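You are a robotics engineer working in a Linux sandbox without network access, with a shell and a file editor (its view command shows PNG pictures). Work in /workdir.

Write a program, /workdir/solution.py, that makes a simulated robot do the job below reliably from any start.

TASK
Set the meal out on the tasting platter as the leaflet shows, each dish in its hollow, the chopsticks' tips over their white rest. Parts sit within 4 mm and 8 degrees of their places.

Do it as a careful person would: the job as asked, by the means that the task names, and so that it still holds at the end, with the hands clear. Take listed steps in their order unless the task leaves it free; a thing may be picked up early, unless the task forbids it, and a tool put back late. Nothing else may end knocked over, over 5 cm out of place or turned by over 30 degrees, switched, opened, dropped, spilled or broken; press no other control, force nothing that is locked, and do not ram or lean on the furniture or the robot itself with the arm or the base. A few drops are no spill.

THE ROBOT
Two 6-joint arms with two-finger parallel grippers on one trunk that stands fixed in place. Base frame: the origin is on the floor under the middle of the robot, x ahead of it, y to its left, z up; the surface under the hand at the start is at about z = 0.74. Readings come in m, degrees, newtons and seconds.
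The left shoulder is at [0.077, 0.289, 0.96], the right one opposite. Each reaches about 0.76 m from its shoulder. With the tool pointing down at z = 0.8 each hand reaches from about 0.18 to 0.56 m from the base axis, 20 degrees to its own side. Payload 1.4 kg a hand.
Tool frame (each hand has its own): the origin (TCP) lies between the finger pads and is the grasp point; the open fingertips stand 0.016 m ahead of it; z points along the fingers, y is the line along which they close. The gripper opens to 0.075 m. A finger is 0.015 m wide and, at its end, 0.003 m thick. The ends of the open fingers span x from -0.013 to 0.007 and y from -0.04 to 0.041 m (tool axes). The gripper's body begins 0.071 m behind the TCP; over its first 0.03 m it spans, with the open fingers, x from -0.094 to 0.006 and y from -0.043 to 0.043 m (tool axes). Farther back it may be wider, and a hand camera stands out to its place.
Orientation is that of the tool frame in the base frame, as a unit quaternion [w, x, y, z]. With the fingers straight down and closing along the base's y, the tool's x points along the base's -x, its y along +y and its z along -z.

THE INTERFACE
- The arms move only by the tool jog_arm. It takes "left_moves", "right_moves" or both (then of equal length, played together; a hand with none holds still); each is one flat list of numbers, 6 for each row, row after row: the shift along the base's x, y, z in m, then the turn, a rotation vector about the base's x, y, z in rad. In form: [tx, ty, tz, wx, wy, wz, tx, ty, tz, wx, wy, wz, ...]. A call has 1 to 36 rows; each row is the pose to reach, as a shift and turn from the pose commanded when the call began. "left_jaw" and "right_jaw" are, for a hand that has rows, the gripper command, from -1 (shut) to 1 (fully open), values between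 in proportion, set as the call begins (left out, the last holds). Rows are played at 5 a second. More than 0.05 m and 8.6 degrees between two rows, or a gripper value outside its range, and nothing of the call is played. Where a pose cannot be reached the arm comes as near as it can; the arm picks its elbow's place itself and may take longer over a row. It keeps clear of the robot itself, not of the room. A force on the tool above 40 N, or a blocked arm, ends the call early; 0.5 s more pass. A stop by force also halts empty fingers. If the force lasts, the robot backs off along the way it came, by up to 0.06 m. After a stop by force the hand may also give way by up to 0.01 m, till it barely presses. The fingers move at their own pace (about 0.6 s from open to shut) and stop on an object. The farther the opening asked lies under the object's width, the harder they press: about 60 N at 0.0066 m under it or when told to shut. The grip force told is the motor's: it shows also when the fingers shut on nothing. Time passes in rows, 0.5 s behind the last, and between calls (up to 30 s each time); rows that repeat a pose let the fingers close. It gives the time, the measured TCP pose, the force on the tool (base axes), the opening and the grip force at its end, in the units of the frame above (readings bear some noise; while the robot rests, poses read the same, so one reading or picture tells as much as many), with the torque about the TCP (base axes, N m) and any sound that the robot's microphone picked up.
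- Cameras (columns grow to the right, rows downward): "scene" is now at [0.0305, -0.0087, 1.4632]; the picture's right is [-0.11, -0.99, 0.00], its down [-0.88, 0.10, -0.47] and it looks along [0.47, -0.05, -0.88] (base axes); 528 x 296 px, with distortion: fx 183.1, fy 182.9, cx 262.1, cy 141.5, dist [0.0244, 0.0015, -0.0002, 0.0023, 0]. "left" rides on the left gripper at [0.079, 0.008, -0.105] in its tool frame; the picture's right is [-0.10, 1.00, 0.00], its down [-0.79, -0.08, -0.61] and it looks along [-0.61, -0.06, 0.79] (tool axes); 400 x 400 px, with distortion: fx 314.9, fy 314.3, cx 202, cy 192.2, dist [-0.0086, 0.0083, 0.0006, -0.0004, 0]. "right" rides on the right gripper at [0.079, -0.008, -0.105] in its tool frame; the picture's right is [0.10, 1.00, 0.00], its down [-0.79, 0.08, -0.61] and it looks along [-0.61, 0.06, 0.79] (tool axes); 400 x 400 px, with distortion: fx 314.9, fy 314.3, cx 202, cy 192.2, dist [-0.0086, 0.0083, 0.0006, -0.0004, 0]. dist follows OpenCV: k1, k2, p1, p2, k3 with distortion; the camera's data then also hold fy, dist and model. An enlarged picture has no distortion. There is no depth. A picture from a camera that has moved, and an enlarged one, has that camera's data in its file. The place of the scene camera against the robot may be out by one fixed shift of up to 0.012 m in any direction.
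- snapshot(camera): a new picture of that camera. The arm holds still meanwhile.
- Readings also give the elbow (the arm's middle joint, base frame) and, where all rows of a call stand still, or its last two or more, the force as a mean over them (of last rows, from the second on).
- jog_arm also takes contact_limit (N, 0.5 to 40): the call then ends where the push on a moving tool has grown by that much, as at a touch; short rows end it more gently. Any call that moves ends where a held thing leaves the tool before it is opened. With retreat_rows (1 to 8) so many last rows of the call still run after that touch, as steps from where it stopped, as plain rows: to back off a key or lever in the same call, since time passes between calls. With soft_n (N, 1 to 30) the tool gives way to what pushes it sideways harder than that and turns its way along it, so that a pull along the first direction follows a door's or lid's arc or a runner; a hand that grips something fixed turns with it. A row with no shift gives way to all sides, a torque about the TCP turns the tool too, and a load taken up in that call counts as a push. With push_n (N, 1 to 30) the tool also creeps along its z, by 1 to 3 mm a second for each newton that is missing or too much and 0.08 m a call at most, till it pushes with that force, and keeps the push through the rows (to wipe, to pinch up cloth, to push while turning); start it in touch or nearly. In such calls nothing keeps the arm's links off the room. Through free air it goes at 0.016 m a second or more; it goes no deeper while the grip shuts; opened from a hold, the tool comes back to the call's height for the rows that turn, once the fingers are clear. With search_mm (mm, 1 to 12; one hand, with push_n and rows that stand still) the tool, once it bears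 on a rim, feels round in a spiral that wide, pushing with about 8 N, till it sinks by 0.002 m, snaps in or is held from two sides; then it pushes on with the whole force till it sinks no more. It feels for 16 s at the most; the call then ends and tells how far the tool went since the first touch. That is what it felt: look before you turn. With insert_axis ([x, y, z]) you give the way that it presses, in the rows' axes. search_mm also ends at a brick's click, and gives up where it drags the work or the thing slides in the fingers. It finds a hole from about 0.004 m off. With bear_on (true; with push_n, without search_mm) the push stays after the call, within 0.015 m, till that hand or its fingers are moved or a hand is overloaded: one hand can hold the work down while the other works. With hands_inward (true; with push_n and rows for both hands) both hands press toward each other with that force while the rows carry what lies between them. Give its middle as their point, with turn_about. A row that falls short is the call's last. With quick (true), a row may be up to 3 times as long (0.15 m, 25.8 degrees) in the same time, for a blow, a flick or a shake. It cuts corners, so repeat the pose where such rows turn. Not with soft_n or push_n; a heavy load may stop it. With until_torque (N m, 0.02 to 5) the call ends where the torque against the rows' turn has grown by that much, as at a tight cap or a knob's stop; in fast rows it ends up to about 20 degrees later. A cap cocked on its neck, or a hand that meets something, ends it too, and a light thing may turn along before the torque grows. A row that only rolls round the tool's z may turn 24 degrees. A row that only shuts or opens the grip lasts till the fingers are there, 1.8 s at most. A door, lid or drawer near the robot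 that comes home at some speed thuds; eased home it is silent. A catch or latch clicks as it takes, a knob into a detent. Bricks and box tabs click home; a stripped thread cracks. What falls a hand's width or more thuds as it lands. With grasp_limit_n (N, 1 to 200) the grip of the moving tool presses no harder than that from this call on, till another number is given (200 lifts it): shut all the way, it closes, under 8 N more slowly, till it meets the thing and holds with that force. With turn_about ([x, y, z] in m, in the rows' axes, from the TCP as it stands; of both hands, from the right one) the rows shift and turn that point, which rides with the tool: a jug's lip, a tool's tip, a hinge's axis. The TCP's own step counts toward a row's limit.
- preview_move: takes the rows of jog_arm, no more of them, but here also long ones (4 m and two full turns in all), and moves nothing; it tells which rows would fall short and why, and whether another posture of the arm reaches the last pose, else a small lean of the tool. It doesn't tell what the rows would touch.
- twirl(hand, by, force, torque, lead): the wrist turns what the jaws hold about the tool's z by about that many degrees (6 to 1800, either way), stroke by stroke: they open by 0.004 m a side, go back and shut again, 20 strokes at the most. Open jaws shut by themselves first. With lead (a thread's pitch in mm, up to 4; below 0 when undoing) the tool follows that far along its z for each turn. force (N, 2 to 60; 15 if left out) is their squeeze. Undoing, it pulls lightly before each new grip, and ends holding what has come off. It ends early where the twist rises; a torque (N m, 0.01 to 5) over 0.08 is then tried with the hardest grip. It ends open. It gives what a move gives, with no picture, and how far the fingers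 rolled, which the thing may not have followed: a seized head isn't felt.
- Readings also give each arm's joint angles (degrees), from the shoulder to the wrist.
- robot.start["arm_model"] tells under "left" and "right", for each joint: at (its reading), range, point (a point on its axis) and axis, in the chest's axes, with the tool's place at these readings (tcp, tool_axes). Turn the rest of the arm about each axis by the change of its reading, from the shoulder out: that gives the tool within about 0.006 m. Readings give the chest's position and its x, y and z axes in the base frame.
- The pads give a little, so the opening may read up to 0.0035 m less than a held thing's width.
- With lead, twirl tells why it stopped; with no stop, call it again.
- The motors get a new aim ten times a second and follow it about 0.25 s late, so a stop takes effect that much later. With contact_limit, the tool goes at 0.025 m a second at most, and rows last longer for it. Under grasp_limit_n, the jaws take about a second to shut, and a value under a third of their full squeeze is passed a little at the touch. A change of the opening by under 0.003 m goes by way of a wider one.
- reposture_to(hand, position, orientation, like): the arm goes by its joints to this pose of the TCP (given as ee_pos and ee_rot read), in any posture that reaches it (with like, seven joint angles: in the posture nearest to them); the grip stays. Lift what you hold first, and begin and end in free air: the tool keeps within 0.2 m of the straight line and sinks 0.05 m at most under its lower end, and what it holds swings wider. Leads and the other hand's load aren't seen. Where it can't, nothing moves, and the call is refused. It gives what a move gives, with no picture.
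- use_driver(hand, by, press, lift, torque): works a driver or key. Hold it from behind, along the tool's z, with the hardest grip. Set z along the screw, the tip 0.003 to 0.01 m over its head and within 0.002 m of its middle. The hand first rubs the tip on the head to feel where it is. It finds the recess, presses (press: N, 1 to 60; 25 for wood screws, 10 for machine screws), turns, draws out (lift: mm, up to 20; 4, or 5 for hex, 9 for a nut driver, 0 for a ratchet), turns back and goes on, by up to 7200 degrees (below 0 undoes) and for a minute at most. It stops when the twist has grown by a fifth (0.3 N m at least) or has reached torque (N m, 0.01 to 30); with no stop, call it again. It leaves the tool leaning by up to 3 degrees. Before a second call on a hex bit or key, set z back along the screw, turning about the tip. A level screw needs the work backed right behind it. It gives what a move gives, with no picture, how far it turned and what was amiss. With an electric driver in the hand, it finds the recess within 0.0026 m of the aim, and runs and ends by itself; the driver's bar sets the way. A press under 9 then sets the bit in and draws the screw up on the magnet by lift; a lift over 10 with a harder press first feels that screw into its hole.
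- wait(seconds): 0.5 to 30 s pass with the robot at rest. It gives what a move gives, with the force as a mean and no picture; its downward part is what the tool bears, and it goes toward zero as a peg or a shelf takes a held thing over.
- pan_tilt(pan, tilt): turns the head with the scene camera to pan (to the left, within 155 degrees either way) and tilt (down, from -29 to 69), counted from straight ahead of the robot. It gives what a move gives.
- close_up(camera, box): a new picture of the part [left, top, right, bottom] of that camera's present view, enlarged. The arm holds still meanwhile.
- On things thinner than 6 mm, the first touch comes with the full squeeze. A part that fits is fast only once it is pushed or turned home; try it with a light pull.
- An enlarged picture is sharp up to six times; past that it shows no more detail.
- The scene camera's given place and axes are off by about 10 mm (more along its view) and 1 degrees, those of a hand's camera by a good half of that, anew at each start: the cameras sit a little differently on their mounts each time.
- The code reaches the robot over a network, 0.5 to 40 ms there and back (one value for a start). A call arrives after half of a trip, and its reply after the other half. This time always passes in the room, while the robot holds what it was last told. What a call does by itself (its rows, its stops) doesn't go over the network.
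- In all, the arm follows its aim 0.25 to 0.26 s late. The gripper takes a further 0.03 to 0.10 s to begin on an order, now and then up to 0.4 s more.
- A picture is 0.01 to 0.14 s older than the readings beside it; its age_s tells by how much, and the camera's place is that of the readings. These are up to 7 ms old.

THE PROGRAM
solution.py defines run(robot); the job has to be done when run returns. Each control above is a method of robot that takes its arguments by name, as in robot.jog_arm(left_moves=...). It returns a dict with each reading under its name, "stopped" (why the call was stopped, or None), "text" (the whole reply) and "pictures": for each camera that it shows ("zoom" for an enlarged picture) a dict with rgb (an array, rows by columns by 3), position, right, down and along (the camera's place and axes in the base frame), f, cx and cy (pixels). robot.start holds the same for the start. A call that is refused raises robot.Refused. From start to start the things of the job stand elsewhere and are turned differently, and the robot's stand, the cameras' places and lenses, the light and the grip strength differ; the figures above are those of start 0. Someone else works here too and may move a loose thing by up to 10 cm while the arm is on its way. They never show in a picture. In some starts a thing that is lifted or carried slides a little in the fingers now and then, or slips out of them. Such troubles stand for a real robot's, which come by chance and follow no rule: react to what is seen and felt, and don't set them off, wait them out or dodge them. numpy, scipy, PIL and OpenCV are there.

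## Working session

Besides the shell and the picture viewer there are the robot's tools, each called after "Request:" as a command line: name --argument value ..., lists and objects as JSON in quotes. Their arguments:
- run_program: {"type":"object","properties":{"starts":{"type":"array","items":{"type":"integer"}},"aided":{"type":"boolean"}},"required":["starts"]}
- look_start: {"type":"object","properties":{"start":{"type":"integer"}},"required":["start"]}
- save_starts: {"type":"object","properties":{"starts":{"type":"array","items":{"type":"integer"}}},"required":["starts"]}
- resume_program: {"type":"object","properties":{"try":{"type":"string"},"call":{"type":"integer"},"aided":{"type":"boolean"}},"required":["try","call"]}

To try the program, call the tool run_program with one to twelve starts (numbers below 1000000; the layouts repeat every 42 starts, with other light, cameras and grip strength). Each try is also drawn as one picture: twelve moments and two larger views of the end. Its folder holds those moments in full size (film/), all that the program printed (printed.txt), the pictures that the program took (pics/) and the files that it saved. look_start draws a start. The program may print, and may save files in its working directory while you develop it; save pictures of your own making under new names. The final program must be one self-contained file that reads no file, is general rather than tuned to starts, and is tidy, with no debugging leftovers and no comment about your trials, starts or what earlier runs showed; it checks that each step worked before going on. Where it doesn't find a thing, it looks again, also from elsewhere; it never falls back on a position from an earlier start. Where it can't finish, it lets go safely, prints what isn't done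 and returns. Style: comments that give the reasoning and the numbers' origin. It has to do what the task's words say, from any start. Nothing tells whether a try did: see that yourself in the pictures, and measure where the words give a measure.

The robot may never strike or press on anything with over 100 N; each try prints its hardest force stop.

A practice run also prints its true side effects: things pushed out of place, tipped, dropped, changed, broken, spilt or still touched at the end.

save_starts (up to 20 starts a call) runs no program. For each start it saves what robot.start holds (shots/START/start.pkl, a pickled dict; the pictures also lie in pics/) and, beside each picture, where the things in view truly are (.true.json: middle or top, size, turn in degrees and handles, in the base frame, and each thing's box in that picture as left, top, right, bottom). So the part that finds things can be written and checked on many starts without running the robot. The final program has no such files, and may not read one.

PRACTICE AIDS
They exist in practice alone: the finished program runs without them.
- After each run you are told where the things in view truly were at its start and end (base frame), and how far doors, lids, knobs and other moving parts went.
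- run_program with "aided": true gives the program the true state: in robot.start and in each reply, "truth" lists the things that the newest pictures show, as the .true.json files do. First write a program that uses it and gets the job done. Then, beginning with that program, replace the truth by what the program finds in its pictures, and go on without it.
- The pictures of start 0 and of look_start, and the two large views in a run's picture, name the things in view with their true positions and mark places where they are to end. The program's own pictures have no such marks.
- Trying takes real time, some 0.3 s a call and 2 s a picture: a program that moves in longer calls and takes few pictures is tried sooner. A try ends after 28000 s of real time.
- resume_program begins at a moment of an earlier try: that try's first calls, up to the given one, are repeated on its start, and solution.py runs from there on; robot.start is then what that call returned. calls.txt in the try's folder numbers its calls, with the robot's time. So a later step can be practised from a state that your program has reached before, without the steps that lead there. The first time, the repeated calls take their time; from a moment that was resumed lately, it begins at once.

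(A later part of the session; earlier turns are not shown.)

```bash
cd /workdir; cat src/40* src/50* src/60*
```

```text
# ---------------------------------------------------------------- calibration

class Calibration:
    """One Kalman filter over all that the readings get wrong, fed by every view of the platter.

    It holds the platter's place, the scene camera's error and, for each arm: the error of
    its base, the joints' zero errors, their sag under the arm's weight, their play, a small rest
    that wanders with the posture, and the error of the camera's mount."""

    WANDER = np.array([0.06, 0.08, 0.1, 0.12, 0.1, 0.1]) * DEG
    # What one view cannot be trusted beyond, however many edges it has.
    VIEW_FLOOR = spread(0.25 * MM, 0.25 * MM, 0.5 * MM, 0.1 * DEG, 0.1 * DEG, 0.06 * DEG)

    def __init__(self):
        blocks = {"platter": (np.zeros(3), [0.05, 0.05, 10 * DEG]),
                  "scene": (np.zeros(6), [0.014] * 3 + [1.2 * DEG] * 3)}
        for side in SIDE:
            blocks[side, "base"] = ([3 * MM, 0, -6 * MM, 0, -1.1 * DEG, 0], [9 * MM, 3 * MM, 3 * MM] + [0.4 * DEG] * 3)
            blocks[side, "zero"] = (np.array([0, 0.6, -0.7, 0, 0, 0]) * DEG,
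                                    np.array([0.3, 0.7, 0.7, 2.5, 1.2, 2.5]) * DEG)
            blocks[side, "sag"] = (np.array([0.3, 0.55, 0.75, 0.85]) * DEG, np.array([0.12, 0.3, 0.2, 0.2]) * DEG)
            blocks[side, "play"] = (np.array([0.19, 0.06, 0.04, 0.05, 0.11, 0.06]) * DEG, np.full(6, 0.04 * DEG))
            blocks[side, "wander"] = (np.zeros(6), self.WANDER)
            blocks[side, "mount"] = (np.zeros(6), [0.006] * 3 + [0.5 * DEG] * 3)
        self.x = np.concatenate([mean for mean, _ in blocks.values()])
        self.P = spread(*np.concatenate([sigma for _, sigma in blocks.values()]))
        ends = np.cumsum([len(mean) for mean, _ in blocks.values()])
        self.at = {name: slice(end - len(blocks[name][0]), end) for name, end in zip(blocks, ends)}

    def part(self, name, x=None):
        return (self.x if x is None else x)[..., self.at[name]]

    def platter(self, x=None):
        px, py, yaw = np.moveaxis(self.part("platter", x), -1, 0)
        return upright(px, py, TABLE, yaw)

    def joint_error(self, side, q, slack, x=None):
        slope = q[..., 1:4].sum(-1)
        # How far upper arm, forearm and hand stand out from the joints that carry them.
        upper, fore = np.sin(q[..., 1]), np.sin(q[..., 1] + q[..., 2] - ELBOW_CRANK)
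        hand = np.sin(slope) * np.cos(q[..., 4])
        load = np.stack([upper + 0.6 * fore + 0.18 * hand, fore + 0.3 * hand, hand,
                         np.cos(slope) * np.sin(q[..., 4])], -1)
        error = (self.part((side, "zero"), x) + self.part((side, "wander"), x)
                 - self.part((side, "play"), x) * slack + 0 * q)
        error[..., 1:5] += self.part((side, "sag"), x) * load
        return error

    def base(self, side, x=None):
        return shift(*shoulder(side)) @ twist(self.part((side, "base"), x)) @ shift(*-shoulder(side))

    def tool(self, side, q, slack, x=None):
        return self.base(side, x) @ forward(side, q + self.joint_error(side, q, slack, x))

    def mount(self, side, x=None):
        return camera_mount(side) @ twist(self.part((side, "mount"), x))

    def joints(self, side, pose, slack=0.0, least_bend=0.0):
        """The readings at which the tool truly has this pose."""
        true = inverse(side, inv(self.base(side)) @ pose, least_bend)
        return true - self.joint_error(side, true - self.joint_error(side, true, slack), slack)

    def jacobian(self, model, x):
        """How the twist of a pose (or a plain vector) that model(x) gives changes with the state."""
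        now, near = model(x), model(x + 1e-6 * np.eye(len(x)))
        return (untwist(inv(now) @ near) if now.ndim == 2 else near - now).T / 1e-6

    def doubt(self, model):
        H = self.jacobian(model, self.x)
        return H @ self.P @ H.T + self.VIEW_FLOOR

    def learn_pose(self, model, pose, covariance):
        """Take in a pose that was fitted with doubt(model) as its prior."""
        x = self.x
        for _ in range(3):
            H = self.jacobian(model, x)
            S = H @ self.P @ H.T + self.VIEW_FLOOR
            gain = self.P @ H.T @ np.linalg.inv(S)
            x = self.x + gain @ (untwist(inv(model(x)) @ pose) + H @ (x - self.x))
        values, vectors = np.linalg.eigh(S - covariance)
        root = gain @ vectors * np.sqrt(np.maximum(values, 0))
        self.x, self.P = x, self.P - root @ root.T

    def learn_values(self, model, values, noise):
        """Take in measured values, unless they lie over five sigma from what is expected."""
        x = self.x
        for _ in range(3):
            H = self.jacobian(model, x)
            weight = np.linalg.inv(H @ self.P @ H.T + noise ** 2 * np.eye(len(values)))
            surprise = values - model(x) + H @ (x - self.x)
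            gain = self.P @ H.T @ weight
            x = self.x + gain @ surprise
        if surprise @ weight @ surprise > 25:
            return False
        self.x, self.P = x, self.P - gain @ H @ self.P
        self.P = (self.P + self.P.T) / 2
        return True

    def forget(self, name, keep, sigmas):
        at = self.at[name]
        self.P[at] *= keep
        self.P[:, at] *= keep
        self.P[at, at] += (1 - keep ** 2) * spread(*sigmas)

    def moved(self, side, travel):
        """After some 15 degrees of joint travel, the wandering part is a new one."""
        keep = np.exp(-travel / (15 * DEG))
        self.x[self.at[side, "wander"]] *= keep
        self.forget((side, "wander"), keep, self.WANDER)

    def loosen_platter(self, sigma):
        """The platter lies loose, so it may have slid since it was last seen."""
        at = self.at["platter"]
        self.P[at, at] += spread(sigma, sigma, sigma / 0.2)

    def put_platter(self, pose, sigma):
        self.x[self.at["platter"]] = pose[0, 3], pose[1, 3], yaw_of(pose)
        self.forget("platter", 0.0, [sigma, sigma, sigma / 0.2])


# ---------------------------------------------------------------- moving an arm

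FULL_OPENING = 0.075
FINGERTIP = 0.016                         # ahead of the TCP
# A finger in slices from its tip back: z, its x from and to, and its thickness (from the hand
# camera's pictures).
FINGER = np.array([(16, -6, 5.5, 2.5), (0, -21, 7, 5), (-12, -32, 7, 8), (-52, -64, 8, 25), (-70, -76, 8, 25)]) * MM


def finger_slices(sign, opening, slices):
    return np.array([(x, sign * (opening / 2 + y), z) for z, x0, x1, thick in slices
                     for x in (x0, x1) for y in (0, thick)])


class Arm:
    # Friction holds a joint until the command leads it by this much (from the readings' lag).
    BAND = np.array([0.26, 0.83, 0.5, 0.36, 0.3, 0.33]) * DEG
    PLAY_WIDTH = np.array([0.2, 0.1, 0.1, 0.1, 0.12, 0.1]) * DEG

    def __init__(self, robot, side, calibration):
        self.robot, self.side, self.cal = robot, side, calibration
        self.read(robot.start)
        self.aim = forward(side, self.q)  # the pose last commanded, from which rows count
        self.band = self.BAND.copy()
        self.droop = np.zeros(6)          # the lead at the middle of the band
        self.calibrated = False
        self.slack = np.zeros(6)          # where each joint is within its play, -1 to 1

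    def read(self, reply):
        w, x, y, z = reply[self.side + "_ee_rot"]
        pose = shift(*reply[self.side + "_ee_pos"])
        pose[:3, :3] = Rotation.from_quat([x, y, z, w]).as_matrix()
        self.q = inverse(self.side, pose)
        self.opening = reply[self.side + "_opening"]
        self.reply = reply

    @property
    def pose(self):
        return self.cal.tool(self.side, self.q, self.slack)

    def play(self, aims, **options):
        """Send these rows. If the arm fell short of the last aim, the aim is first led back."""
        gap = untwist(inv(self.aim) @ aims[0])
        n = int(max(np.linalg.norm(gap[:3]) / 0.045, np.linalg.norm(gap[3:]) / (8 * DEG))) + 1
        aims = np.concatenate([self.aim @ twist(np.outer(np.arange(n) / n, gap)), aims])[1:]
        stopped = None
        for part in np.array_split(aims, int(np.ceil(len(aims) / 36))):
            stopped = stopped or self.send(part, **options)
        return stopped

    def send(self, aims, **options):
        rows = np.c_[aims[:, :3, 3] - self.aim[:3, 3],
                     Rotation.from_matrix(aims[:, :3, :3] @ self.aim[:3, :3].T).as_rotvec()]
        try:
            reply = self.robot.jog_arm(**{self.side + "_moves": rows.ravel().tolist()}, **options)
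        except self.robot.Refused as refusal:
            raise Trouble(f"a move was refused: {refusal}")
        self.read(reply)
        self.aim = forward(self.side, self.q) if reply["stopped"] else aims[-1]
        return reply["stopped"]

    def follow(self, path, learn=True, **options):
        """Play a path of joint angles, one a row. Each joint is led by its friction band, so that
        all start together and end on the path; a joint with next to no way to go is left alone."""
        trail = np.array([self.q, *path])
        steps = np.diff(trail, axis=0)
        busy = np.ptp(trail, axis=0) > 0.1 * DEG
        heading, headings = np.sign(steps.sum(0)) * busy, []
        for step in steps:
            heading = np.where(busy & (np.abs(step) > 0.02 * DEG), np.sign(step), heading)
            headings.append(heading)
        aims = forward(self.side, path + self.droop + self.band * headings)
        stopped = self.play(np.concatenate([aims, aims[-1:]]), **options)
        miss = path[-1] - self.q
        for step in steps:
            self.slack = np.clip(self.slack + (step - miss / len(steps)) / self.PLAY_WIDTH, -1, 1)
        self.cal.moved(self.side, np.linalg.norm(self.q - trail[0]))
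        if stopped:
            raise Trouble(f"the {self.side} arm was stopped: {stopped}")
        if learn and np.abs(miss).max() < 2 * DEG:
            miss = np.clip(miss, -0.6 * DEG, 0.6 * DEG) * (np.abs(steps[-4:].sum(0)) > 0.3 * DEG)
            self.droop += 0.35 * miss
            self.band += 0.06 * miss * heading

    def run(self, way, speed, **options):
        """Go along a finely spaced way of joint angles at up to speed (m/s), easing in and out."""
        poses = forward(self.side, way)
        steps = untwist(inv(poses[:-1]) @ poses[1:])
        # In rows: five a second, and turns of at most 6 degrees, which leaves room for the lead.
        length = np.maximum(np.linalg.norm(steps[:, :3], axis=1) * 5 / speed,
                            np.linalg.norm(steps[:, 3:], axis=1) / min(6 * DEG, 40 * DEG * speed))
        length = np.r_[0, np.cumsum(length + 1e-9)]
        n = int(np.ceil(length[-1])) + (2 if length[-1] > 1.5 else 0)
        pace = np.minimum(np.minimum(np.arange(1, n + 1), np.arange(n, 0, -1)), 2.5)
        marks = np.cumsum(pace) / pace.sum() * length[-1]
        self.follow(np.stack([np.interp(marks, length, joint) for joint in way.T], 1), **options)

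    def joints(self, poses):
        """The readings that come nearest to these true poses."""
        q = self.cal.joints(self.side, poses, self.slack, 9 * DEG)
        return np.clip(q, JOINT_LOW - np.array([1, 1, 8, 1, 1, 1]) * DEG, JOINT_HIGH + DEG)

    def reached(self, poses):
        return self.cal.tool(self.side, self.joints(poses), self.slack)

    def trace(self, poses, speed, **options):
        """Take the tool through these true poses, of which the first is the present one."""
        way = self.joints(poses)
        slack = np.clip(self.slack + (way[-1] - way[-4]) * 3 / self.PLAY_WIDTH, -1, 1)
        play = self.cal.part((self.side, "play")) * (slack - self.slack)
        s = np.linspace(0, 1, len(way))[:, None]
        self.run(way + (1 - s) * (self.q - way[0]) + s * play, speed, **options)

    def line(self, pose, speed=0.08, **options):
        start, s = self.pose, np.linspace(0, 1, 20)[:, None]
        self.trace(start @ twist(s * untwist(inv(start) @ pose)), speed, **options)

    def miss(self, pose):
        return self.pose[:3, 3] - pose[:3, 3]

    def swing(self, pose, speed=0.18, inward=0.0):
        self.trace(arc(self.side, self.pose, pose, inward), speed)

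    def jaw(self, opening, rows=4, **options):
        """Work the fingers. The joints are eased to the middle of their bands, so none slips."""
        command = float(np.clip(2 * opening / FULL_OPENING - 1, -1, 1))
        aim = forward(self.side, self.q + self.droop)
        self.play(np.tile(aim, (rows, 1, 1)), **{self.side + "_jaw": command}, **options)

    def fingers(self):
        """The hand as its own camera sees it, as convex bodies in the tool frame."""
        bodies = [finger_slices(sign, self.opening, part) for sign in (-1, 1) for part in (FINGER[:3], FINGER[2:])]
        return bodies + [box_corners(0.05, 0.07, -0.075, -0.061) - (0.042, 0, 0)]


# ---------------------------------------------------------------- looking

HEAD_PAN, HEAD_TILT = 0.0, 55.0           # the whole table is in view
# The point of a fingertip that is outermost in the hand camera's picture, from the inner face.
TIP_APEX = np.array([5.4, 1.6, 16.0]) * MM
CELL = 4 * MM
PLAN = np.stack(np.broadcast_arrays(np.arange(0.16, 0.92, CELL)[:, None], np.arange(-0.72, 0.76, CELL), TABLE), -1)


def match(plan, yaws, template, reach):
    """For each yaw and each cell of a plan, how well a template, a function of x and y, fits there."""
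    n = int(reach / CELL)
    cells = np.stack(np.meshgrid(*[np.arange(-n, n + 1) * CELL] * 2, indexing="ij"), -1)
    kernels = [np.float32(template(*np.moveaxis(cells @ T[:2, :2], -1, 0))) for T in turn("z", yaws)]
    return np.array([cv2.filter2D(np.float32(plan), -1, kernel / kernel[kernel > 0].sum(), borderType=cv2.BORDER_CONSTANT)
                     for kernel in kernels])


def best_match(plan, yaws, template, reach=0.25):
    matches = match(plan, yaws, template, reach)
    k, i, j = np.unravel_index(matches.argmax(), matches.shape)
    return upright(*PLAN[i, j], yaws[k])


def patch(half_x, half_y=None, band=0.02, against=1.0):
    """The template of a rectangle or a disc that has none of its colour in a band round it."""
    def template(x, y):
        outside = np.maximum(np.abs(x) - half_x, np.abs(y) - half_y) if half_y else np.hypot(x, y) - half_x
        inside = np.clip(0.5 - outside / CELL, 0, 1)
        return inside - against * (outside > CELL) * (outside < CELL + band)
    return template


def covers(pose, halves, points):
    """Whether a rectangle at this pose lies under or over these points."""
    return (np.abs((points[..., :2] - pose[:2, 3]) @ turn("z", yaw_of(pose))[:2, :2]) < halves).all(-1)


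class Eyes:
    """Takes pictures, gives them their true poses, and feeds the calibration."""

    def __init__(self, robot, calibration, arms):
        self.robot, self.cal, self.arms = robot, calibration, arms
        self.gains = {name: np.ones(3) for name in ("scene", *SIDE)}
        self.head = None                  # the scene camera's pose and lens as they are read

    def camera(self, name, x=None):
        if name == "scene":
            return self.head.pose @ twist(self.cal.part("scene", x))
        arm = self.arms[name]
        return self.cal.tool(name, arm.q, arm.slack, x) @ self.cal.mount(name, x)

    def aim_head(self):
        self.robot.pan_tilt(pan=HEAD_PAN, tilt=HEAD_TILT)
        data = self.robot.snapshot(camera="scene")["pictures"]["scene"]
        pose = shift(*data["position"])
        pose[:3, :3] = Rotation.from_matrix(np.c_[data["right"], data["down"], data["along"]]).as_matrix()
        self.head = Picture(data, pose, np.ones(3))
        self.balance_on_table(self.head)

    def white_balance(self, name, picture, spots, colour, rank):
        """The spot with this rank in warmth (0 to 1), and all that are like it, have that colour."""
        pixels = picture.project(spots)
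        pixels = pixels[picture.inside(pixels)]
        pixels = pixels[sample(picture.hidden, pixels[None], cv2.INTER_NEAREST)[0] == 0]
        seen = sample(picture.raw, pixels[None])[0]
        seen = seen / (seen.mean(1, keepdims=True) + 1)
        warmth = (seen[:, 0] - seen[:, 2]) / 3
        gains = colour / np.median(seen[np.abs(warmth - np.quantile(warmth, rank)) < 0.03], 0)
        self.gains[name] = gains / gains.mean()
        picture.balance(self.gains[name])

    def balance_on_table(self, picture):
        """Platter and trays cover up to half of the table; its grey is the coolest colour there."""
        spots = np.array([(x, y, TABLE) for x in np.arange(0.26, 0.8, 0.015) for y in np.arange(-0.52, 0.52, 0.015)])
        self.white_balance("scene", picture, spots, np.ones(3), 0.25)

    def balance_on_wood(self, picture):
        spots = np.array([(x, y, PLATTER_TOP) for x in np.arange(-0.15, 0.16, 0.01) for y in np.arange(-0.1, 0.11, 0.01)])
        self.white_balance(picture.name, picture, apply(self.cal.platter(), spots), WOOD, 0.5)

    def take(self, name, box=None):
        if box is None:
            data = self.robot.snapshot(camera=name)["pictures"][name]
        else:
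            data = self.robot.close_up(camera=name, box=[int(v) for v in box])["pictures"]["zoom"]
        picture = Picture(data, self.camera(name), self.gains[name])
        picture.name = name
        if name != "scene":
            for body in self.arms[name].fingers():
                picture.hide(apply(self.arms[name].pose, body))
        return picture

    def zoom(self, points):
        """A close-up from the scene camera that holds all these points."""
        self.head.pose, read = self.camera("scene"), self.head.pose
        pixels = self.head.project(points)
        self.head.pose = read
        low, high = np.floor(pixels.min(0)), np.ceil(pixels.max(0))
        return self.take("scene", [*np.clip(low, 0, self.head.size - 12), *np.clip(high, 12, self.head.size)])

    def panorama(self):
        """The whole table, sharper than one picture shows it: six close-ups pieced together, each
        brought to the overview's exposure."""
        overview, focal = self.take("scene"), 620.0
        corners = apply(inv(overview.pose), np.array([(x, y, TABLE) for x in (0.16, 0.95) for y in (-0.72, 0.72)]))
        corners = focal * corners[:, :2] / corners[:, 2:]
        low, high = corners.min(0), corners.max(0)
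        rays = np.stack(np.broadcast_arrays(*np.meshgrid(*map(np.arange, low, high)), focal), -1) / focal
        points = apply(overview.pose, rays)
        coarse = sample(overview.raw, overview.project(points))
        rgb = coarse.copy()
        for xs in ((0.42, 0.8), (0.17, 0.47)):
            for ys in ((0.62, 0.1), (-0.1, -0.66), (0.27, -0.27)):
                part = self.zoom(np.array([(x, y, z) for x in xs for y in ys for z in (TABLE, TABLE + 0.04)]))
                pixels = part.project(points)
                inside = part.inside(pixels, 2)
                fine = sample(part.raw, pixels)[inside]
                rgb[inside] = fine * np.median(coarse[inside] / (fine + 1))
        picture = Picture({"rgb": rgb, "f": focal, "cx": -low[0], "cy": -low[1]}, overview.pose, self.gains["scene"])
        picture.name = "scene"
        return picture

    def fit_platter(self, picture, things=(), hunt=False):
        """Fit the platter where the things (their corners) don't hide it, and learn from that."""
        def seen(x):
            return inv(self.camera(picture.name, x)) @ self.cal.platter(x)
        pose, hidden = picture.pose @ seen(self.cal.x), picture.hidden.copy()
        for corners in (apply(pose, WOODEN_REST), *things):
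            picture.hide(corners)
        doubt, starts = self.cal.doubt(seen), [pose]
        if hunt:
            rough = Fit(PLATTER_OUTLINE, [picture], pose, doubt, reaches=(40, 20, 10, 5))
            starts += [search(PLATTER, picture, pose, doubt), rough.pose,
                       search(PLATTER, picture, rough.pose, 4 * rough.covariance)]
        fit = max((Fit(PLATTER, [picture], pose, doubt, start=start) for start in starts), key=lambda f: f.share)
        fit.good = (fit.hits[fit.kind == Platter.HOLLOW].sum() >= 12 and fit.share > 0.6
                    or fit.hits.sum() >= (100 if hunt else 25) and fit.share > 0.75)
        if fit.good:
            self.cal.learn_pose(seen, inv(picture.pose) @ fit.pose, fit.covariance)
        picture.pose, picture.hidden = self.camera(picture.name), hidden
        return fit

    def platter_close_up(self, pose):
        return self.zoom(apply(pose, box_corners(0.21, 0.15, 0, PLATTER_TOP + 0.02)))

    def find_platter(self):
        """The largest patch of wood in the overview; its hollows tell which way round it lies."""
        overview = self.take("scene")
        warmth = sample(overview.colour, overview.project(PLAN + (0, 0, PLATTER_TOP)))[..., 1]
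        pose = best_match(np.clip((warmth - 0.06) / 0.12, 0, 1), np.arange(-180, 0, 3) * DEG, patch(*PLATTER_HALF))
        picture = self.platter_close_up(pose)
        doubt = spread(15 * MM, 15 * MM, 15 * MM, 1.5 * DEG, 1.5 * DEG, 3 * DEG)
        pose = Fit(PLATTER_OUTLINE, [picture], pose, doubt, reaches=(25, 15, 8, 4)).pose
        fit = max((Fit(PLATTER, [picture], way, doubt) for way in (pose, pose @ turn("z", np.pi))),
                  key=lambda f: f.share)
        self.cal.put_platter(fit.pose, 0.03)
        return picture

    def fit_fingertips(self, picture):
        """Seen against the platter, the two black fingertips fix the camera's place on the hand."""
        side = picture.name
        tips = np.array([TIP_APEX * (1, sign, 1) + (0, sign * self.arms[side].opening / 2, 0) for sign in (-1, 1)])

        def rays(x):
            d = apply(inv(self.cal.mount(side, x)), tips)
            return (d[..., :2] / d[..., 2:]).reshape(*d.shape[:-2], 4)

        red = cv2.GaussianBlur(picture.raw[..., 0], (0, 0), 0.6)
        found = []
        for u, v in np.round(rays(self.cal.x).reshape(2, 2) * picture.focal + picture.centre).astype(int):
            left, top = max(u - 50, 0), max(v - 50, 0)
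            patch = red[top:v + 70, left:u + 50]
            dark = patch < np.percentile(patch, (5, 65)) @ (0.62, 0.38)
            # The opening rubs out the hollows' dark lines; the tip's last pixels are grown back.
            core = cv2.morphologyEx(np.uint8(dark), cv2.MORPH_OPEN, cv2.getStructuringElement(cv2.MORPH_ELLIPSE, (5, 5)))
            _, labels, stats, _ = cv2.connectedComponentsWithStats(core)
            if len(stats) < 2:
                return False
            finger = cv2.dilate(np.uint8(labels == 1 + stats[1:, cv2.CC_STAT_AREA].argmax()), np.ones((3, 3)))
            rows, columns = np.nonzero(finger & dark)
            end = rows <= rows.min() + 2
            if rows.min() == 0 or np.ptp(columns[end]) > 9 or np.ptp(columns[rows <= rows.min() + 10]) > 22:
                return False
            found.append((left + columns[end].mean(), top + rows.min() - 0.8))
        found = ((np.array(found) - picture.centre) / picture.focal).ravel()
        return self.cal.learn_values(rays, found, 0.7 / picture.focal[0])
```

```bash
cd /workdir; cat src/65* src/70* src/75*
```

```text
# ---------------------------------------------------------------- the things' outlines

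class Solid:
    """A convex body: its outline as the eye sees it, and the rings round it where its colour changes."""

    CONTRAST = np.array([0.07, 0.022, 0.022])         # a step in each channel that stands out of the grain
    FEWEST = 1                                        # points on one side of the outline

    def __init__(self, *rings, seams=(), clear=False):
        self.corners, self.seams, self.clear = np.concatenate(rings), seams, clear

    def edges(self, eye):
        toward = unit(self.corners.mean(0) - eye)
        across = unit(np.cross(toward, (0.6, 0.8, 0.01)))
        rays = self.corners - eye
        flat = rays @ np.c_[across, np.cross(toward, across)] / (rays @ toward)[:, None] * (rays @ toward).mean()
        order = cv2.convexHull(np.float32(flat), returnPoints=False)[:, 0]
        starts, runs = self.corners[order], self.corners[np.roll(order, -1)] - self.corners[order]
        lengths = np.linalg.norm(flat[np.roll(order, -1)] - flat[order], axis=1)
        counts = np.maximum(np.round(lengths / (3 * MM)).astype(int), self.FEWEST * (lengths > 1.5 * MM))
        side = np.repeat(np.arange(len(order)), counts)
        points = starts[side] + runs[side] * np.concatenate([(np.arange(n) + 0.5) / max(n, 1) for n in counts])[:, None]
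        parts = [(points, unit(runs[side]), unit(np.cross(runs[side], toward)))]
        for seam in self.seams:
            along = unit(np.roll(seam, -1, 0) - np.roll(seam, 1, 0))
            outward = np.cross(along, (0, 0, 1))
            seen = self.clear | ((unit(eye - seam) * outward).sum(1) > 0.12)
            parts.append((seam[seen], along[seen], outward[seen]))
        points, along, outward = (np.concatenate(part) for part in zip(*parts))
        keep = self.solid(points)
        return points[keep], along[keep], outward[keep], (np.arange(len(points)) >= len(side))[keep].astype(int)

    def solid(self, points):
        return np.ones(len(points), bool)

    def score(self, profiles, kind):
        return np.linalg.norm((beside(profiles, -2) - beside(profiles, 2)) / self.CONTRAST, axis=-1)


class Grooved(Solid):
    """The white rest, whose top is cut by two grooves."""

    FEWEST = 3

    def solid(self, points):
        return (points[:, 2] < 0.0205) | (np.abs(np.abs(points[:, 1]) - 0.012) > 0.0065)


class Lacquered(Solid):
    """The red part of a chopstick. Nothing else near it is so far from green."""

    FEWEST = 12

    def score(self, profiles, kind):
        return rise(profiles, 2) / 0.035


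def circle(radius, z):
    return (radius * ring(36) + (0, 0, z)) * MM


def square(half, corner, z):
    directions = ring(72)[:, :2]
    points = half * directions / np.abs(directions).max(1, keepdims=True)
    core = np.clip(points, corner - half, half - corner)
    return np.c_[core + corner * unit(points - core), np.full(72, z)] * MM


def loaf(half_x, half_y, half_z, z, power=3.3):
    """A superellipsoid: between an ellipsoid and a box."""
    section = ring(24)[:, ::-1]
    section = section / np.linalg.norm(section, power, axis=1, keepdims=True) * (0, half_y, half_z)
    return [(section * (1 - abs(x) ** power) ** (1 / power) + (x * half_x, 0, z)) * MM
            for x in 0.999 * np.sin(np.linspace(-1, 1, 17) * np.pi / 2)]


def post(x, half):
    return (box_corners(0, half, -half, half) + (x, 0, 3)) * MM


def drum(bottom, top):
    return Solid(circle(bottom, -0.7), circle(top, 23.4), seams=[circle(top, 23.4)])


# ---------------------------------------------------------------- the things
# A thing's frame lies in the middle of its underside. A chopstick's x runs from tip to butt.

class Kind:
    """Measures of a thing, and the ways to take it and to put it down."""

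    def __init__(self, name, halves, height, shape, colours, turns, tip_heights, grips=((0, 0, 0),),
                 pitches=(), leans=(0,), skews=(0,), tips=(0,)):
        self.name, self.halves, self.height, self.shape, self.colours = name, halves, height, shape, colours
        self.middle = np.array([0, 0, height / 2, 1])
        self.round = len(halves) == 1
        self.half_x, self.half_y = halves[0], halves[-1]
        rim = contour(halves, 8 * MM)[0]
        self.hull = np.r_[rim, rim + (0, 0, height)]
        # Holds: the tool's pose on the thing, with the fingertips so many mm over its underside. A grip
        # is the way that the camera looks (degrees), the place along the thing (mm), and a cost.
        forms = product(grips, (0, 10, 20, 28, 35, 40, 44, 48, 51, *pitches), leans, tip_heights)
        yaw, offset, cost, pitch, lean, tip_height = (np.array([np.hstack(form) for form in forms]) * (DEG, MM, 1, DEG, DEG, MM)).T
        self.rise = height - tip_height[0] + 6 * MM       # takes the fingertips clear of its top
        level = (tip_height + 8 * MM * np.cos(pitch) + 7.5 * MM * np.abs(np.sin(pitch))
                 + self.half_y * np.abs(np.sin(lean)))
        self.holds = shift(offset, 0, level) @ pointing(yaw, pitch, lean) @ shift(*-PAD_MIDDLE)
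        self.hold_costs = cost + (pitch / (42 * DEG)) ** 2 + (lean / (10 * DEG)) ** 2 + (tip_height - tip_height[0]) / (2 * MM)
        # Where reach is short, a thing is taken askew, and the pads set it straight; or it is put
        # down tipped about its length, and settles. A chopstick has four like sides: it is taken
        # tipped about its middle, and put down on one edge, from which it falls flat into its groove.
        self.turns = turn("z", np.arange(turns) * 2 * np.pi / turns)
        slim = height < 0.01
        self.pick_ways = self.ways(tips if slim else (0,), skews, 25, (0, 0, height / 2))
        self.put_ways = self.ways(tips, (0,), 14 if slim else 6, (0, -self.half_y * slim, 0))

    def ways(self, tips, skews, scale, pivot):
        """Turns of the thing that a hold may be applied to, with their costs."""
        tip, skew = np.array([(tip, skew) for tip in tips for skew in skews], float).T
        pivot = shift(pivot[0], pivot[1] * np.sign(tip), pivot[2])
        odd = pivot @ turn("z", skew * DEG) @ turn("x", tip * DEG) @ inv(pivot)
        costs = (tip / scale) ** 2 + 2 * (skew / 15) ** 2
        return (self.turns[:, None] @ odd).reshape(-1, 4, 4), np.tile(costs, len(self.turns))

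    def width(self, hold):
        """The thing's extent between the pads."""
        return np.ptp(self.hull @ hold[..., :3, 1, None], axis=-2)[..., 0]


def either_way(*values):
    return (0, *values, *-np.array(values))


PAD_MIDDLE = np.array([-2, 0, 8]) * MM    # in the tool frame
# The measures, outlines (in mm) and colours were taken from close-ups. A colour is given in the
# pictures' three channels, with the brightness counted from the table's.
SUSHI = {name: Kind(name + " sushi", (0.019,), 0.025, shape, colours, 24, (11,)) for name, shape, colours in [
    ("nori", drum(18.2, 18.1), {"top": (0.21, 0.12, 0.02), "side": (-1.1, 0.07, 0.07)}),
    ("cucumber", drum(18.2, 18.0), {"top": (0.25, 0.12, 0.03), "side": (-0.23, 0.1, 0.27)}),
    ("sesame", drum(18.7, 17.8), {"top": (0.58, 0.04, 0.03), "side": (0.19, 0.05, 0.02)})]}
LASAGNE = Kind("lasagne", (0.027, 0.027), 0.036,
               Solid(square(27, 6, -1), square(27, 6, 33.8), seams=[square(27, 6, 30)]),
               {"top": (0.76, -0.01, 0.01), "middle": (-0.18, 0.42, -0.44)}, 4, (14,), skews=either_way(12))
POT = Kind("sauce pot", (0.0275,), 0.033,
           Solid(circle(20, -1), circle(27.3, 31.3), seams=[circle(24, 22.8)], clear=True),
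           {"top": (0.49, 0.09, 0.01), "side": (0.06, 0.06, 0.0)}, 24, (14,))
COOKIE = Kind("cookie", (0.0285,), 0.034,
              Solid(circle(27.9, 0.8), circle(27.3, 30.8), seams=[circle(27.3, 24.8)]),
              {"top": (-0.3, 0.11, -0.07)}, 24, (14,))
ROLL = Kind("summer roll", (0.046, 0.021), 0.036, Solid(*loaf(46.2, 21, 17.6, 16.6)),
            {"top": (0.74, 0.01, 0.01)}, 2, (10,), grips=((0, 0, 0), (0, 16, 0.2), (0, -16, 0.2)), pitches=(-15, -30),
            leans=either_way(6, 11), skews=either_way(15, 30), tips=either_way(4, 8))
REST = Kind("white rest", (0.008, 0.026), 0.022, Grooved(box_corners(0.008, 0.026, 0, 0.0211)),
            {"top": (0.78, -0.03, 0.0)}, 2, (9,), grips=((90, 0, 0), (0, 0, 0)), pitches=(-15, -30), tips=either_way(4))
# Its place along its length shows best where an end of the red lies within 60 mm on the camera's side.
STICK = Kind("chopstick", (0.105, 0.003), 0.006, Lacquered(post(-43.7, 2.5), post(105.3, 2.9)),
             {"top": (-0.2, 0.3, -0.28)}, 1, (-4, 1.8),
             grips=((0, 10, 0), (180, 47, 0.1), (0, -12, 0.3), (0, 35, 0.8), (180, 15, 0.8), (180, -10, 1)),
             pitches=(-15, -30, -40), tips=either_way(5, 10, 15, 20, 28, 36))
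STICK_TIP = (0.33, 0.11, 0.04)            # the colour of its bare wood
STICK_SEAT = 0.037                        # a chopstick's underside over the table, on the rests
STICK_GAP = 0.024                         # between the rests' two grooves

# The leaflet's steps 2 to 8: for each the kinds and their places on the platter.
SUSHI_ORDER = ("nori", "cucumber", "sesame", "sesame", "nori", "cucumber")


def in_hollow(kind, name):
    return kind, shift(*HOLLOWS[name][:2], HOLLOW_FLOOR - MM * (kind is POT))     # the pot's is deeper


STEPS = [[in_hollow(LASAGNE, "lasagne"), in_hollow(POT, "pot")],
         [in_hollow(COOKIE, "cookie"), in_hollow(ROLL, "roll")],
         *[[in_hollow(kind, f"sushi{i}") for i, there in enumerate(SUSHI_ORDER) if there == name]
           for name, kind in SUSHI.items()],
         [in_hollow(REST, "rest")],
         [(STICK, shift(0, REST_ROW + side * STICK_GAP / 2, STICK_SEAT)) for side in (1, -1)]]
PLACES = [part for step in STEPS for part in step]


class Thing:
    def __init__(self, kind, pose):
        self.kind, self.pose, self.touched = kind, pose, False

    @property
    def middle(self):
        return (self.pose @ self.kind.middle)[:3]

    @property
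    def hull(self):
        return apply(self.pose, self.kind.hull)

    @property
    def block(self):
        kind = self.kind
        return block(self.pose, kind.half_x, kind.half_y, self.hull[:, 2].max(), kind.half_x * kind.round)


def block(pose, half_x, half_y, top, corner=0.0):
    """An obstacle: an upright box with rounded corners that reaches from the table to top."""
    return np.array([pose[0, 3], pose[1, 3], yaw_of(pose), half_x, half_y, top, corner])


def clearance(points, blocks):
    """For each set of points the least distance to the blocks: below 0 inside, 0.03 m at most."""
    least = np.full(points.shape[:-2], 0.03)
    low, high = points.reshape(-1, 3).min(0) - 0.03, points.reshape(-1, 3).max(0) + 0.03
    for x, y, yaw, half_x, half_y, top, corner in blocks:
        reach = np.hypot(half_x, half_y)
        if top < low[2] or (low[:2] > (x + reach, y + reach)).any() or (high[:2] < (x - reach, y - reach)).any():
            continue
        d = np.abs((points[..., :2] - (x, y)) @ turn("z", yaw)[:2, :2]) - (half_x - corner, half_y - corner)
        aside = np.hypot(*np.moveaxis(np.maximum(d, 0), -1, 0)) + np.minimum(d.max(-1), 0) - corner
        above = points[..., 2] - top
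        distance = np.where((aside > 0) & (above > 0), np.hypot(aside, above), np.maximum(aside, above))
        least = np.minimum(least, distance.min(-1))
    return least


# ---------------------------------------------------------------- planning

def hand_points():
    """Points on the hand's surface in the tool frame, and how far each moves with the opening."""
    z = np.array([16, 10, 3, -5, -14, -26, -40, -55, -70]) * MM
    x0, x1, thick = (np.interp(-z, -FINGER[:, 0], column) for column in FINGER[:, 1:].T)
    finger = np.array([(x, y, z[i]) for i in range(len(z)) for x in np.linspace(x0[i], x1[i], 3 + i // 3)
                       for y in ((0, thick[i]) if i < 4 else (thick[i],))])
    body = np.array([(x, y, z) for x in (-0.094, -0.06, -0.025, 0.008) for y in (-0.05, 0, 0.05) for z in (-0.07, -0.1)])
    wrist = np.concatenate([0.042 * ring(6) + (-TCP_OFFSET, 0, z) for z in (-0.14, -0.19, -0.25)])
    # The camera is a cube of 22 mm behind its lens, on a stalk; it sits 8 mm off to either side.
    camera = np.concatenate([apply(camera_mount(side), box_corners(0.011, 0.011, -0.026, -0.004)) for side in SIDE])
    stalk = np.array([(x, 0, -0.11) for x in (0.03, 0.055)])
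    rigid = np.concatenate([body, wrist, camera, stalk])
    points = np.concatenate([finger, finger * (1, -1, 1), rigid])
    return points, np.outer(np.r_[np.full(len(finger), 0.5), np.full(len(finger), -0.5), np.zeros(len(rigid))], (0, 1, 0))


HAND_POINTS, HAND_SPREAD = hand_points()
LIFT = 0.045                              # the hand comes and goes upright over this height


def hand_at(poses, opening):
    return apply(poses, HAND_POINTS + HAND_SPREAD * np.asarray(opening)[..., None, None])


# The robot keeps its gripper, fingertips and hand camera out of a zone round the plate that carries
# the arms, and away from the shoulders. The measures are from preview_move.
PLATE = block(shift(), 0.15, 0.42, 0.88)
OWN_BODY = [block(shift(), 0.172, 0.47, 0.90)] + [block(shift(*shoulder(side)), 0.075, 0.075, 1.055, 0.075) for side in SIDE]
GUARDED = np.array([*product((-0.087, -0.043, 0.001), (-0.056, 0, 0.056), (-0.048, -0.07)),
                    (0, -0.02, FINGERTIP), (0, 0.02, FINGERTIP), (0.083, -0.015, -0.136), (0.083, 0.015, -0.136)])


def body_room(side, q):
    return clearance(apply(forward(side, q), GUARDED), OWN_BODY)


def stand_off(grasp):
    """From here the hand camera shows the whole thing ahead of the fingertips."""
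    return raised(grasp @ shift(z=-0.05), 0.02)


def wanting(room, ample):
    return np.clip(1 - room / ample, 0, 1) ** 2


def opening_for(kind, hold, taking):
    """Wide enough to go over a thing whose place is known to some millimetres, or to let it go."""
    spare = 0.016 if taking and kind is not STICK else 0.012 if taking else 0.009
    return np.minimum(kind.width(hold) + spare, FULL_OPENING)


class Planner:
    """Rates tool poses by reach and by room, and chooses arms and holds."""

    def __init__(self, calibration, world):
        self.cal, self.world = calibration, world
        self.failures = []                # arms and tool poses with which a try went wrong

    def rate(self, side, poses, openings, blocks):
        """The cost of working at each pose; infinite where it is out of reach or there is no room."""
        shape, poses = poses.shape[:-2], poses.reshape(-1, 4, 4)
        openings = np.broadcast_to(openings, shape).ravel()
        q = self.cal.joints(side, np.array([poses, raised(poses, LIFT)]))
        margin = joint_margin(q).min(0)
        costs, ok = np.full(len(poses), np.inf), margin > 0
        if ok.any():
            poses, q = poses[ok], q[:, ok]
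            room, own = clearance(hand_at(poses, openings[ok]), blocks), body_room(side, q).min(0)
            eye = raised(poses, 0.015) @ camera_mount(side)
            view = clearance(np.linspace(eye[:, :3, 3], poses[:, :3, 3], 24, axis=1), [PLATE])
            cost = (3 * wanting(room, 9 * MM) + 1.5 * wanting(margin[ok], 14 * DEG) + 3 * wanting(own, 0.02)
                    + 4 * wanting(view, 0.015) + 0.1 * (q[0, :, 5] / (60 * DEG)) ** 2)
            for pose in (pose for there, pose in self.failures if there == side):
                apart = poses - pose
                cost += 3 * (np.linalg.norm(apart[:, :3, 3], axis=1) < 0.03) * wanting(
                    np.linalg.norm(apart[:, :3, :3], axis=(1, 2)) / np.sqrt(2), 60 * DEG)
            costs[ok] = np.where((room > 1.5 * MM) & (own > 0), cost, np.inf)
        return costs.reshape(shape)

    def picks(self, side, thing, pose):
        """For each of the kind's holds, the best way to take the thing at this pose: costs and holds."""
        kind = thing.kind
        ways, way_costs = kind.pick_ways
        holds = ways @ kind.holds[:, None]
        costs = self.rate(side, pose @ holds, opening_for(kind, holds, True), self.world.blocks(thing))
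        costs += way_costs + kind.hold_costs[:, None]
        best = np.arange(len(holds)), costs.argmin(1)
        return costs[best], holds[best]

    def puts(self, side, thing, holds, goal, any_yaw=False, near=None):
        """For each hold, the best way to put the thing down at the goal: costs and its poses."""
        kind = thing.kind
        ways, way_costs = kind.put_ways
        if any_yaw and not kind.round:
            ways, way_costs = turn("z", np.arange(24) * 15 * DEG), np.zeros(24)
        poses = goal @ ways @ holds[:, None]
        costs = self.rate(side, poses, opening_for(kind, holds, False)[:, None], self.world.blocks(thing))
        # The flatter the camera looks over the platter, the less well it measures.
        costs += way_costs + (0 if any_yaw else 1) * ((np.pi - tilt_of(poses)) / (30 * DEG)) ** 2
        if near is not None:
            costs += np.linalg.norm((poses - near)[..., :3, :3], axis=(-2, -1))
        return costs.min(1), goal @ ways[costs.argmin(1)]

    def direct(self, thing, pose, goal, sides=tuple(SIDE)):
        """The cheapest way to bring a thing from a pose to its goal with one hold: cost, arm, hold."""
        best = (np.inf, None, None)
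        for side in sides:
            costs, holds = self.picks(side, thing, pose)
            ok = np.isfinite(costs)
            if ok.any():
                costs[ok] += self.puts(side, thing, holds[ok], goal)[0]
                if costs.min() < best[0]:
                    best = (costs.min(), side, holds[costs.argmin()])
        return best

    def relay(self, side, thing, hold, goal, spots):
        """A spot to set a held thing down from where it can be taken anew: cost and its pose there."""
        best, tried = (np.inf, None), 0
        for spot in spots:
            cost, pose = (value[0] for value in self.puts(side, thing, hold[None], spot, any_yaw=True))
            if np.isfinite(cost) and not self.world.crowded(thing, pose):
                cost += self.direct(thing, pose, goal)[0]
                best, tried = min(best, (cost, pose), key=lambda option: option[0]), tried + 1
                if best[0] < 1.5 or tried == 12:
                    break
        return best

    def choose(self, thing, goal):
        """The arm and hold to take a thing with: straight to its goal, or else by way of a relay."""
        best = self.direct(thing, thing.pose, goal)
        if best[0] > RELAY_COST + 1:
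            spots = self.world.spots(thing, goal)
            for side in SIDE:
                costs, holds = self.picks(side, thing, thing.pose)
                for i in np.argsort(costs)[:2]:
                    if costs[i] + RELAY_COST < best[0]:
                        cost = costs[i] + RELAY_COST + self.relay(side, thing, holds[i], goal, spots)[0]
                        best = min(best, (cost, side, holds[i]), key=lambda option: option[0])
        return best


RELAY_COST = 2.5


class World:
    """What stands on the table."""

    def __init__(self, calibration):
        self.cal, self.things, self.fixtures = calibration, [], []
        self.free_spots = np.zeros((0, 3))

    def blocks(self, but=None):
        platter = self.cal.platter()
        blocks = [block(platter, 2, 2, TABLE), block(platter, *PLATTER_HALF, TABLE + PLATTER_TOP),
                  block(platter @ shift(WOODEN_REST_X, REST_ROW), 0.008, 0.026, TABLE + WOODEN_REST_TOP)]
        return blocks + self.fixtures + [thing.block for thing in self.things if thing is not but]

    def missing(self, kind):
        return sum(there is kind for there, _ in PLACES) - sum(thing.kind is kind for thing in self.things)

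    def complete(self):
        return len(self.things) == len(PLACES)

    def add(self, thing):
        if self.missing(thing.kind) and not self.overlaps(thing):
            self.things.append(thing)

    def overlaps(self, thing):
        """Whether a thing's middle would lie within another. A chopstick may lie across things."""
        return any(covers(other.pose, (other.kind.half_x + 0.004, other.kind.half_y + 0.004), thing.middle)
                   for other in self.things if (other.kind is STICK) == (thing.kind is STICK))

    def crowded(self, thing, pose):
        hull = apply(pose, thing.kind.hull)
        return clearance(hull + (0, 0, 0.012), self.blocks(thing)) < 0.011

    def spots(self, thing, goal):
        """Level places to set a thing down for a while, those nearest to a handy one first."""
        r = thing.kind.half_y if thing.kind is STICK else max(thing.kind.halves)
        flats = np.array([(x, y, PLATTER_TOP) for x in (-0.145, -0.115, -0.085, 0.015, 0.125, 0.145) for y in (-0.084,)])
        spots = np.concatenate([apply(self.cal.platter(), flats), self.free_spots])
        handy = (goal[:3, 3] + (0.35, goal[1, 3], TABLE)) / 2
        return shift(*spots[np.argsort(np.linalg.norm(spots - handy, axis=1))].T)
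```

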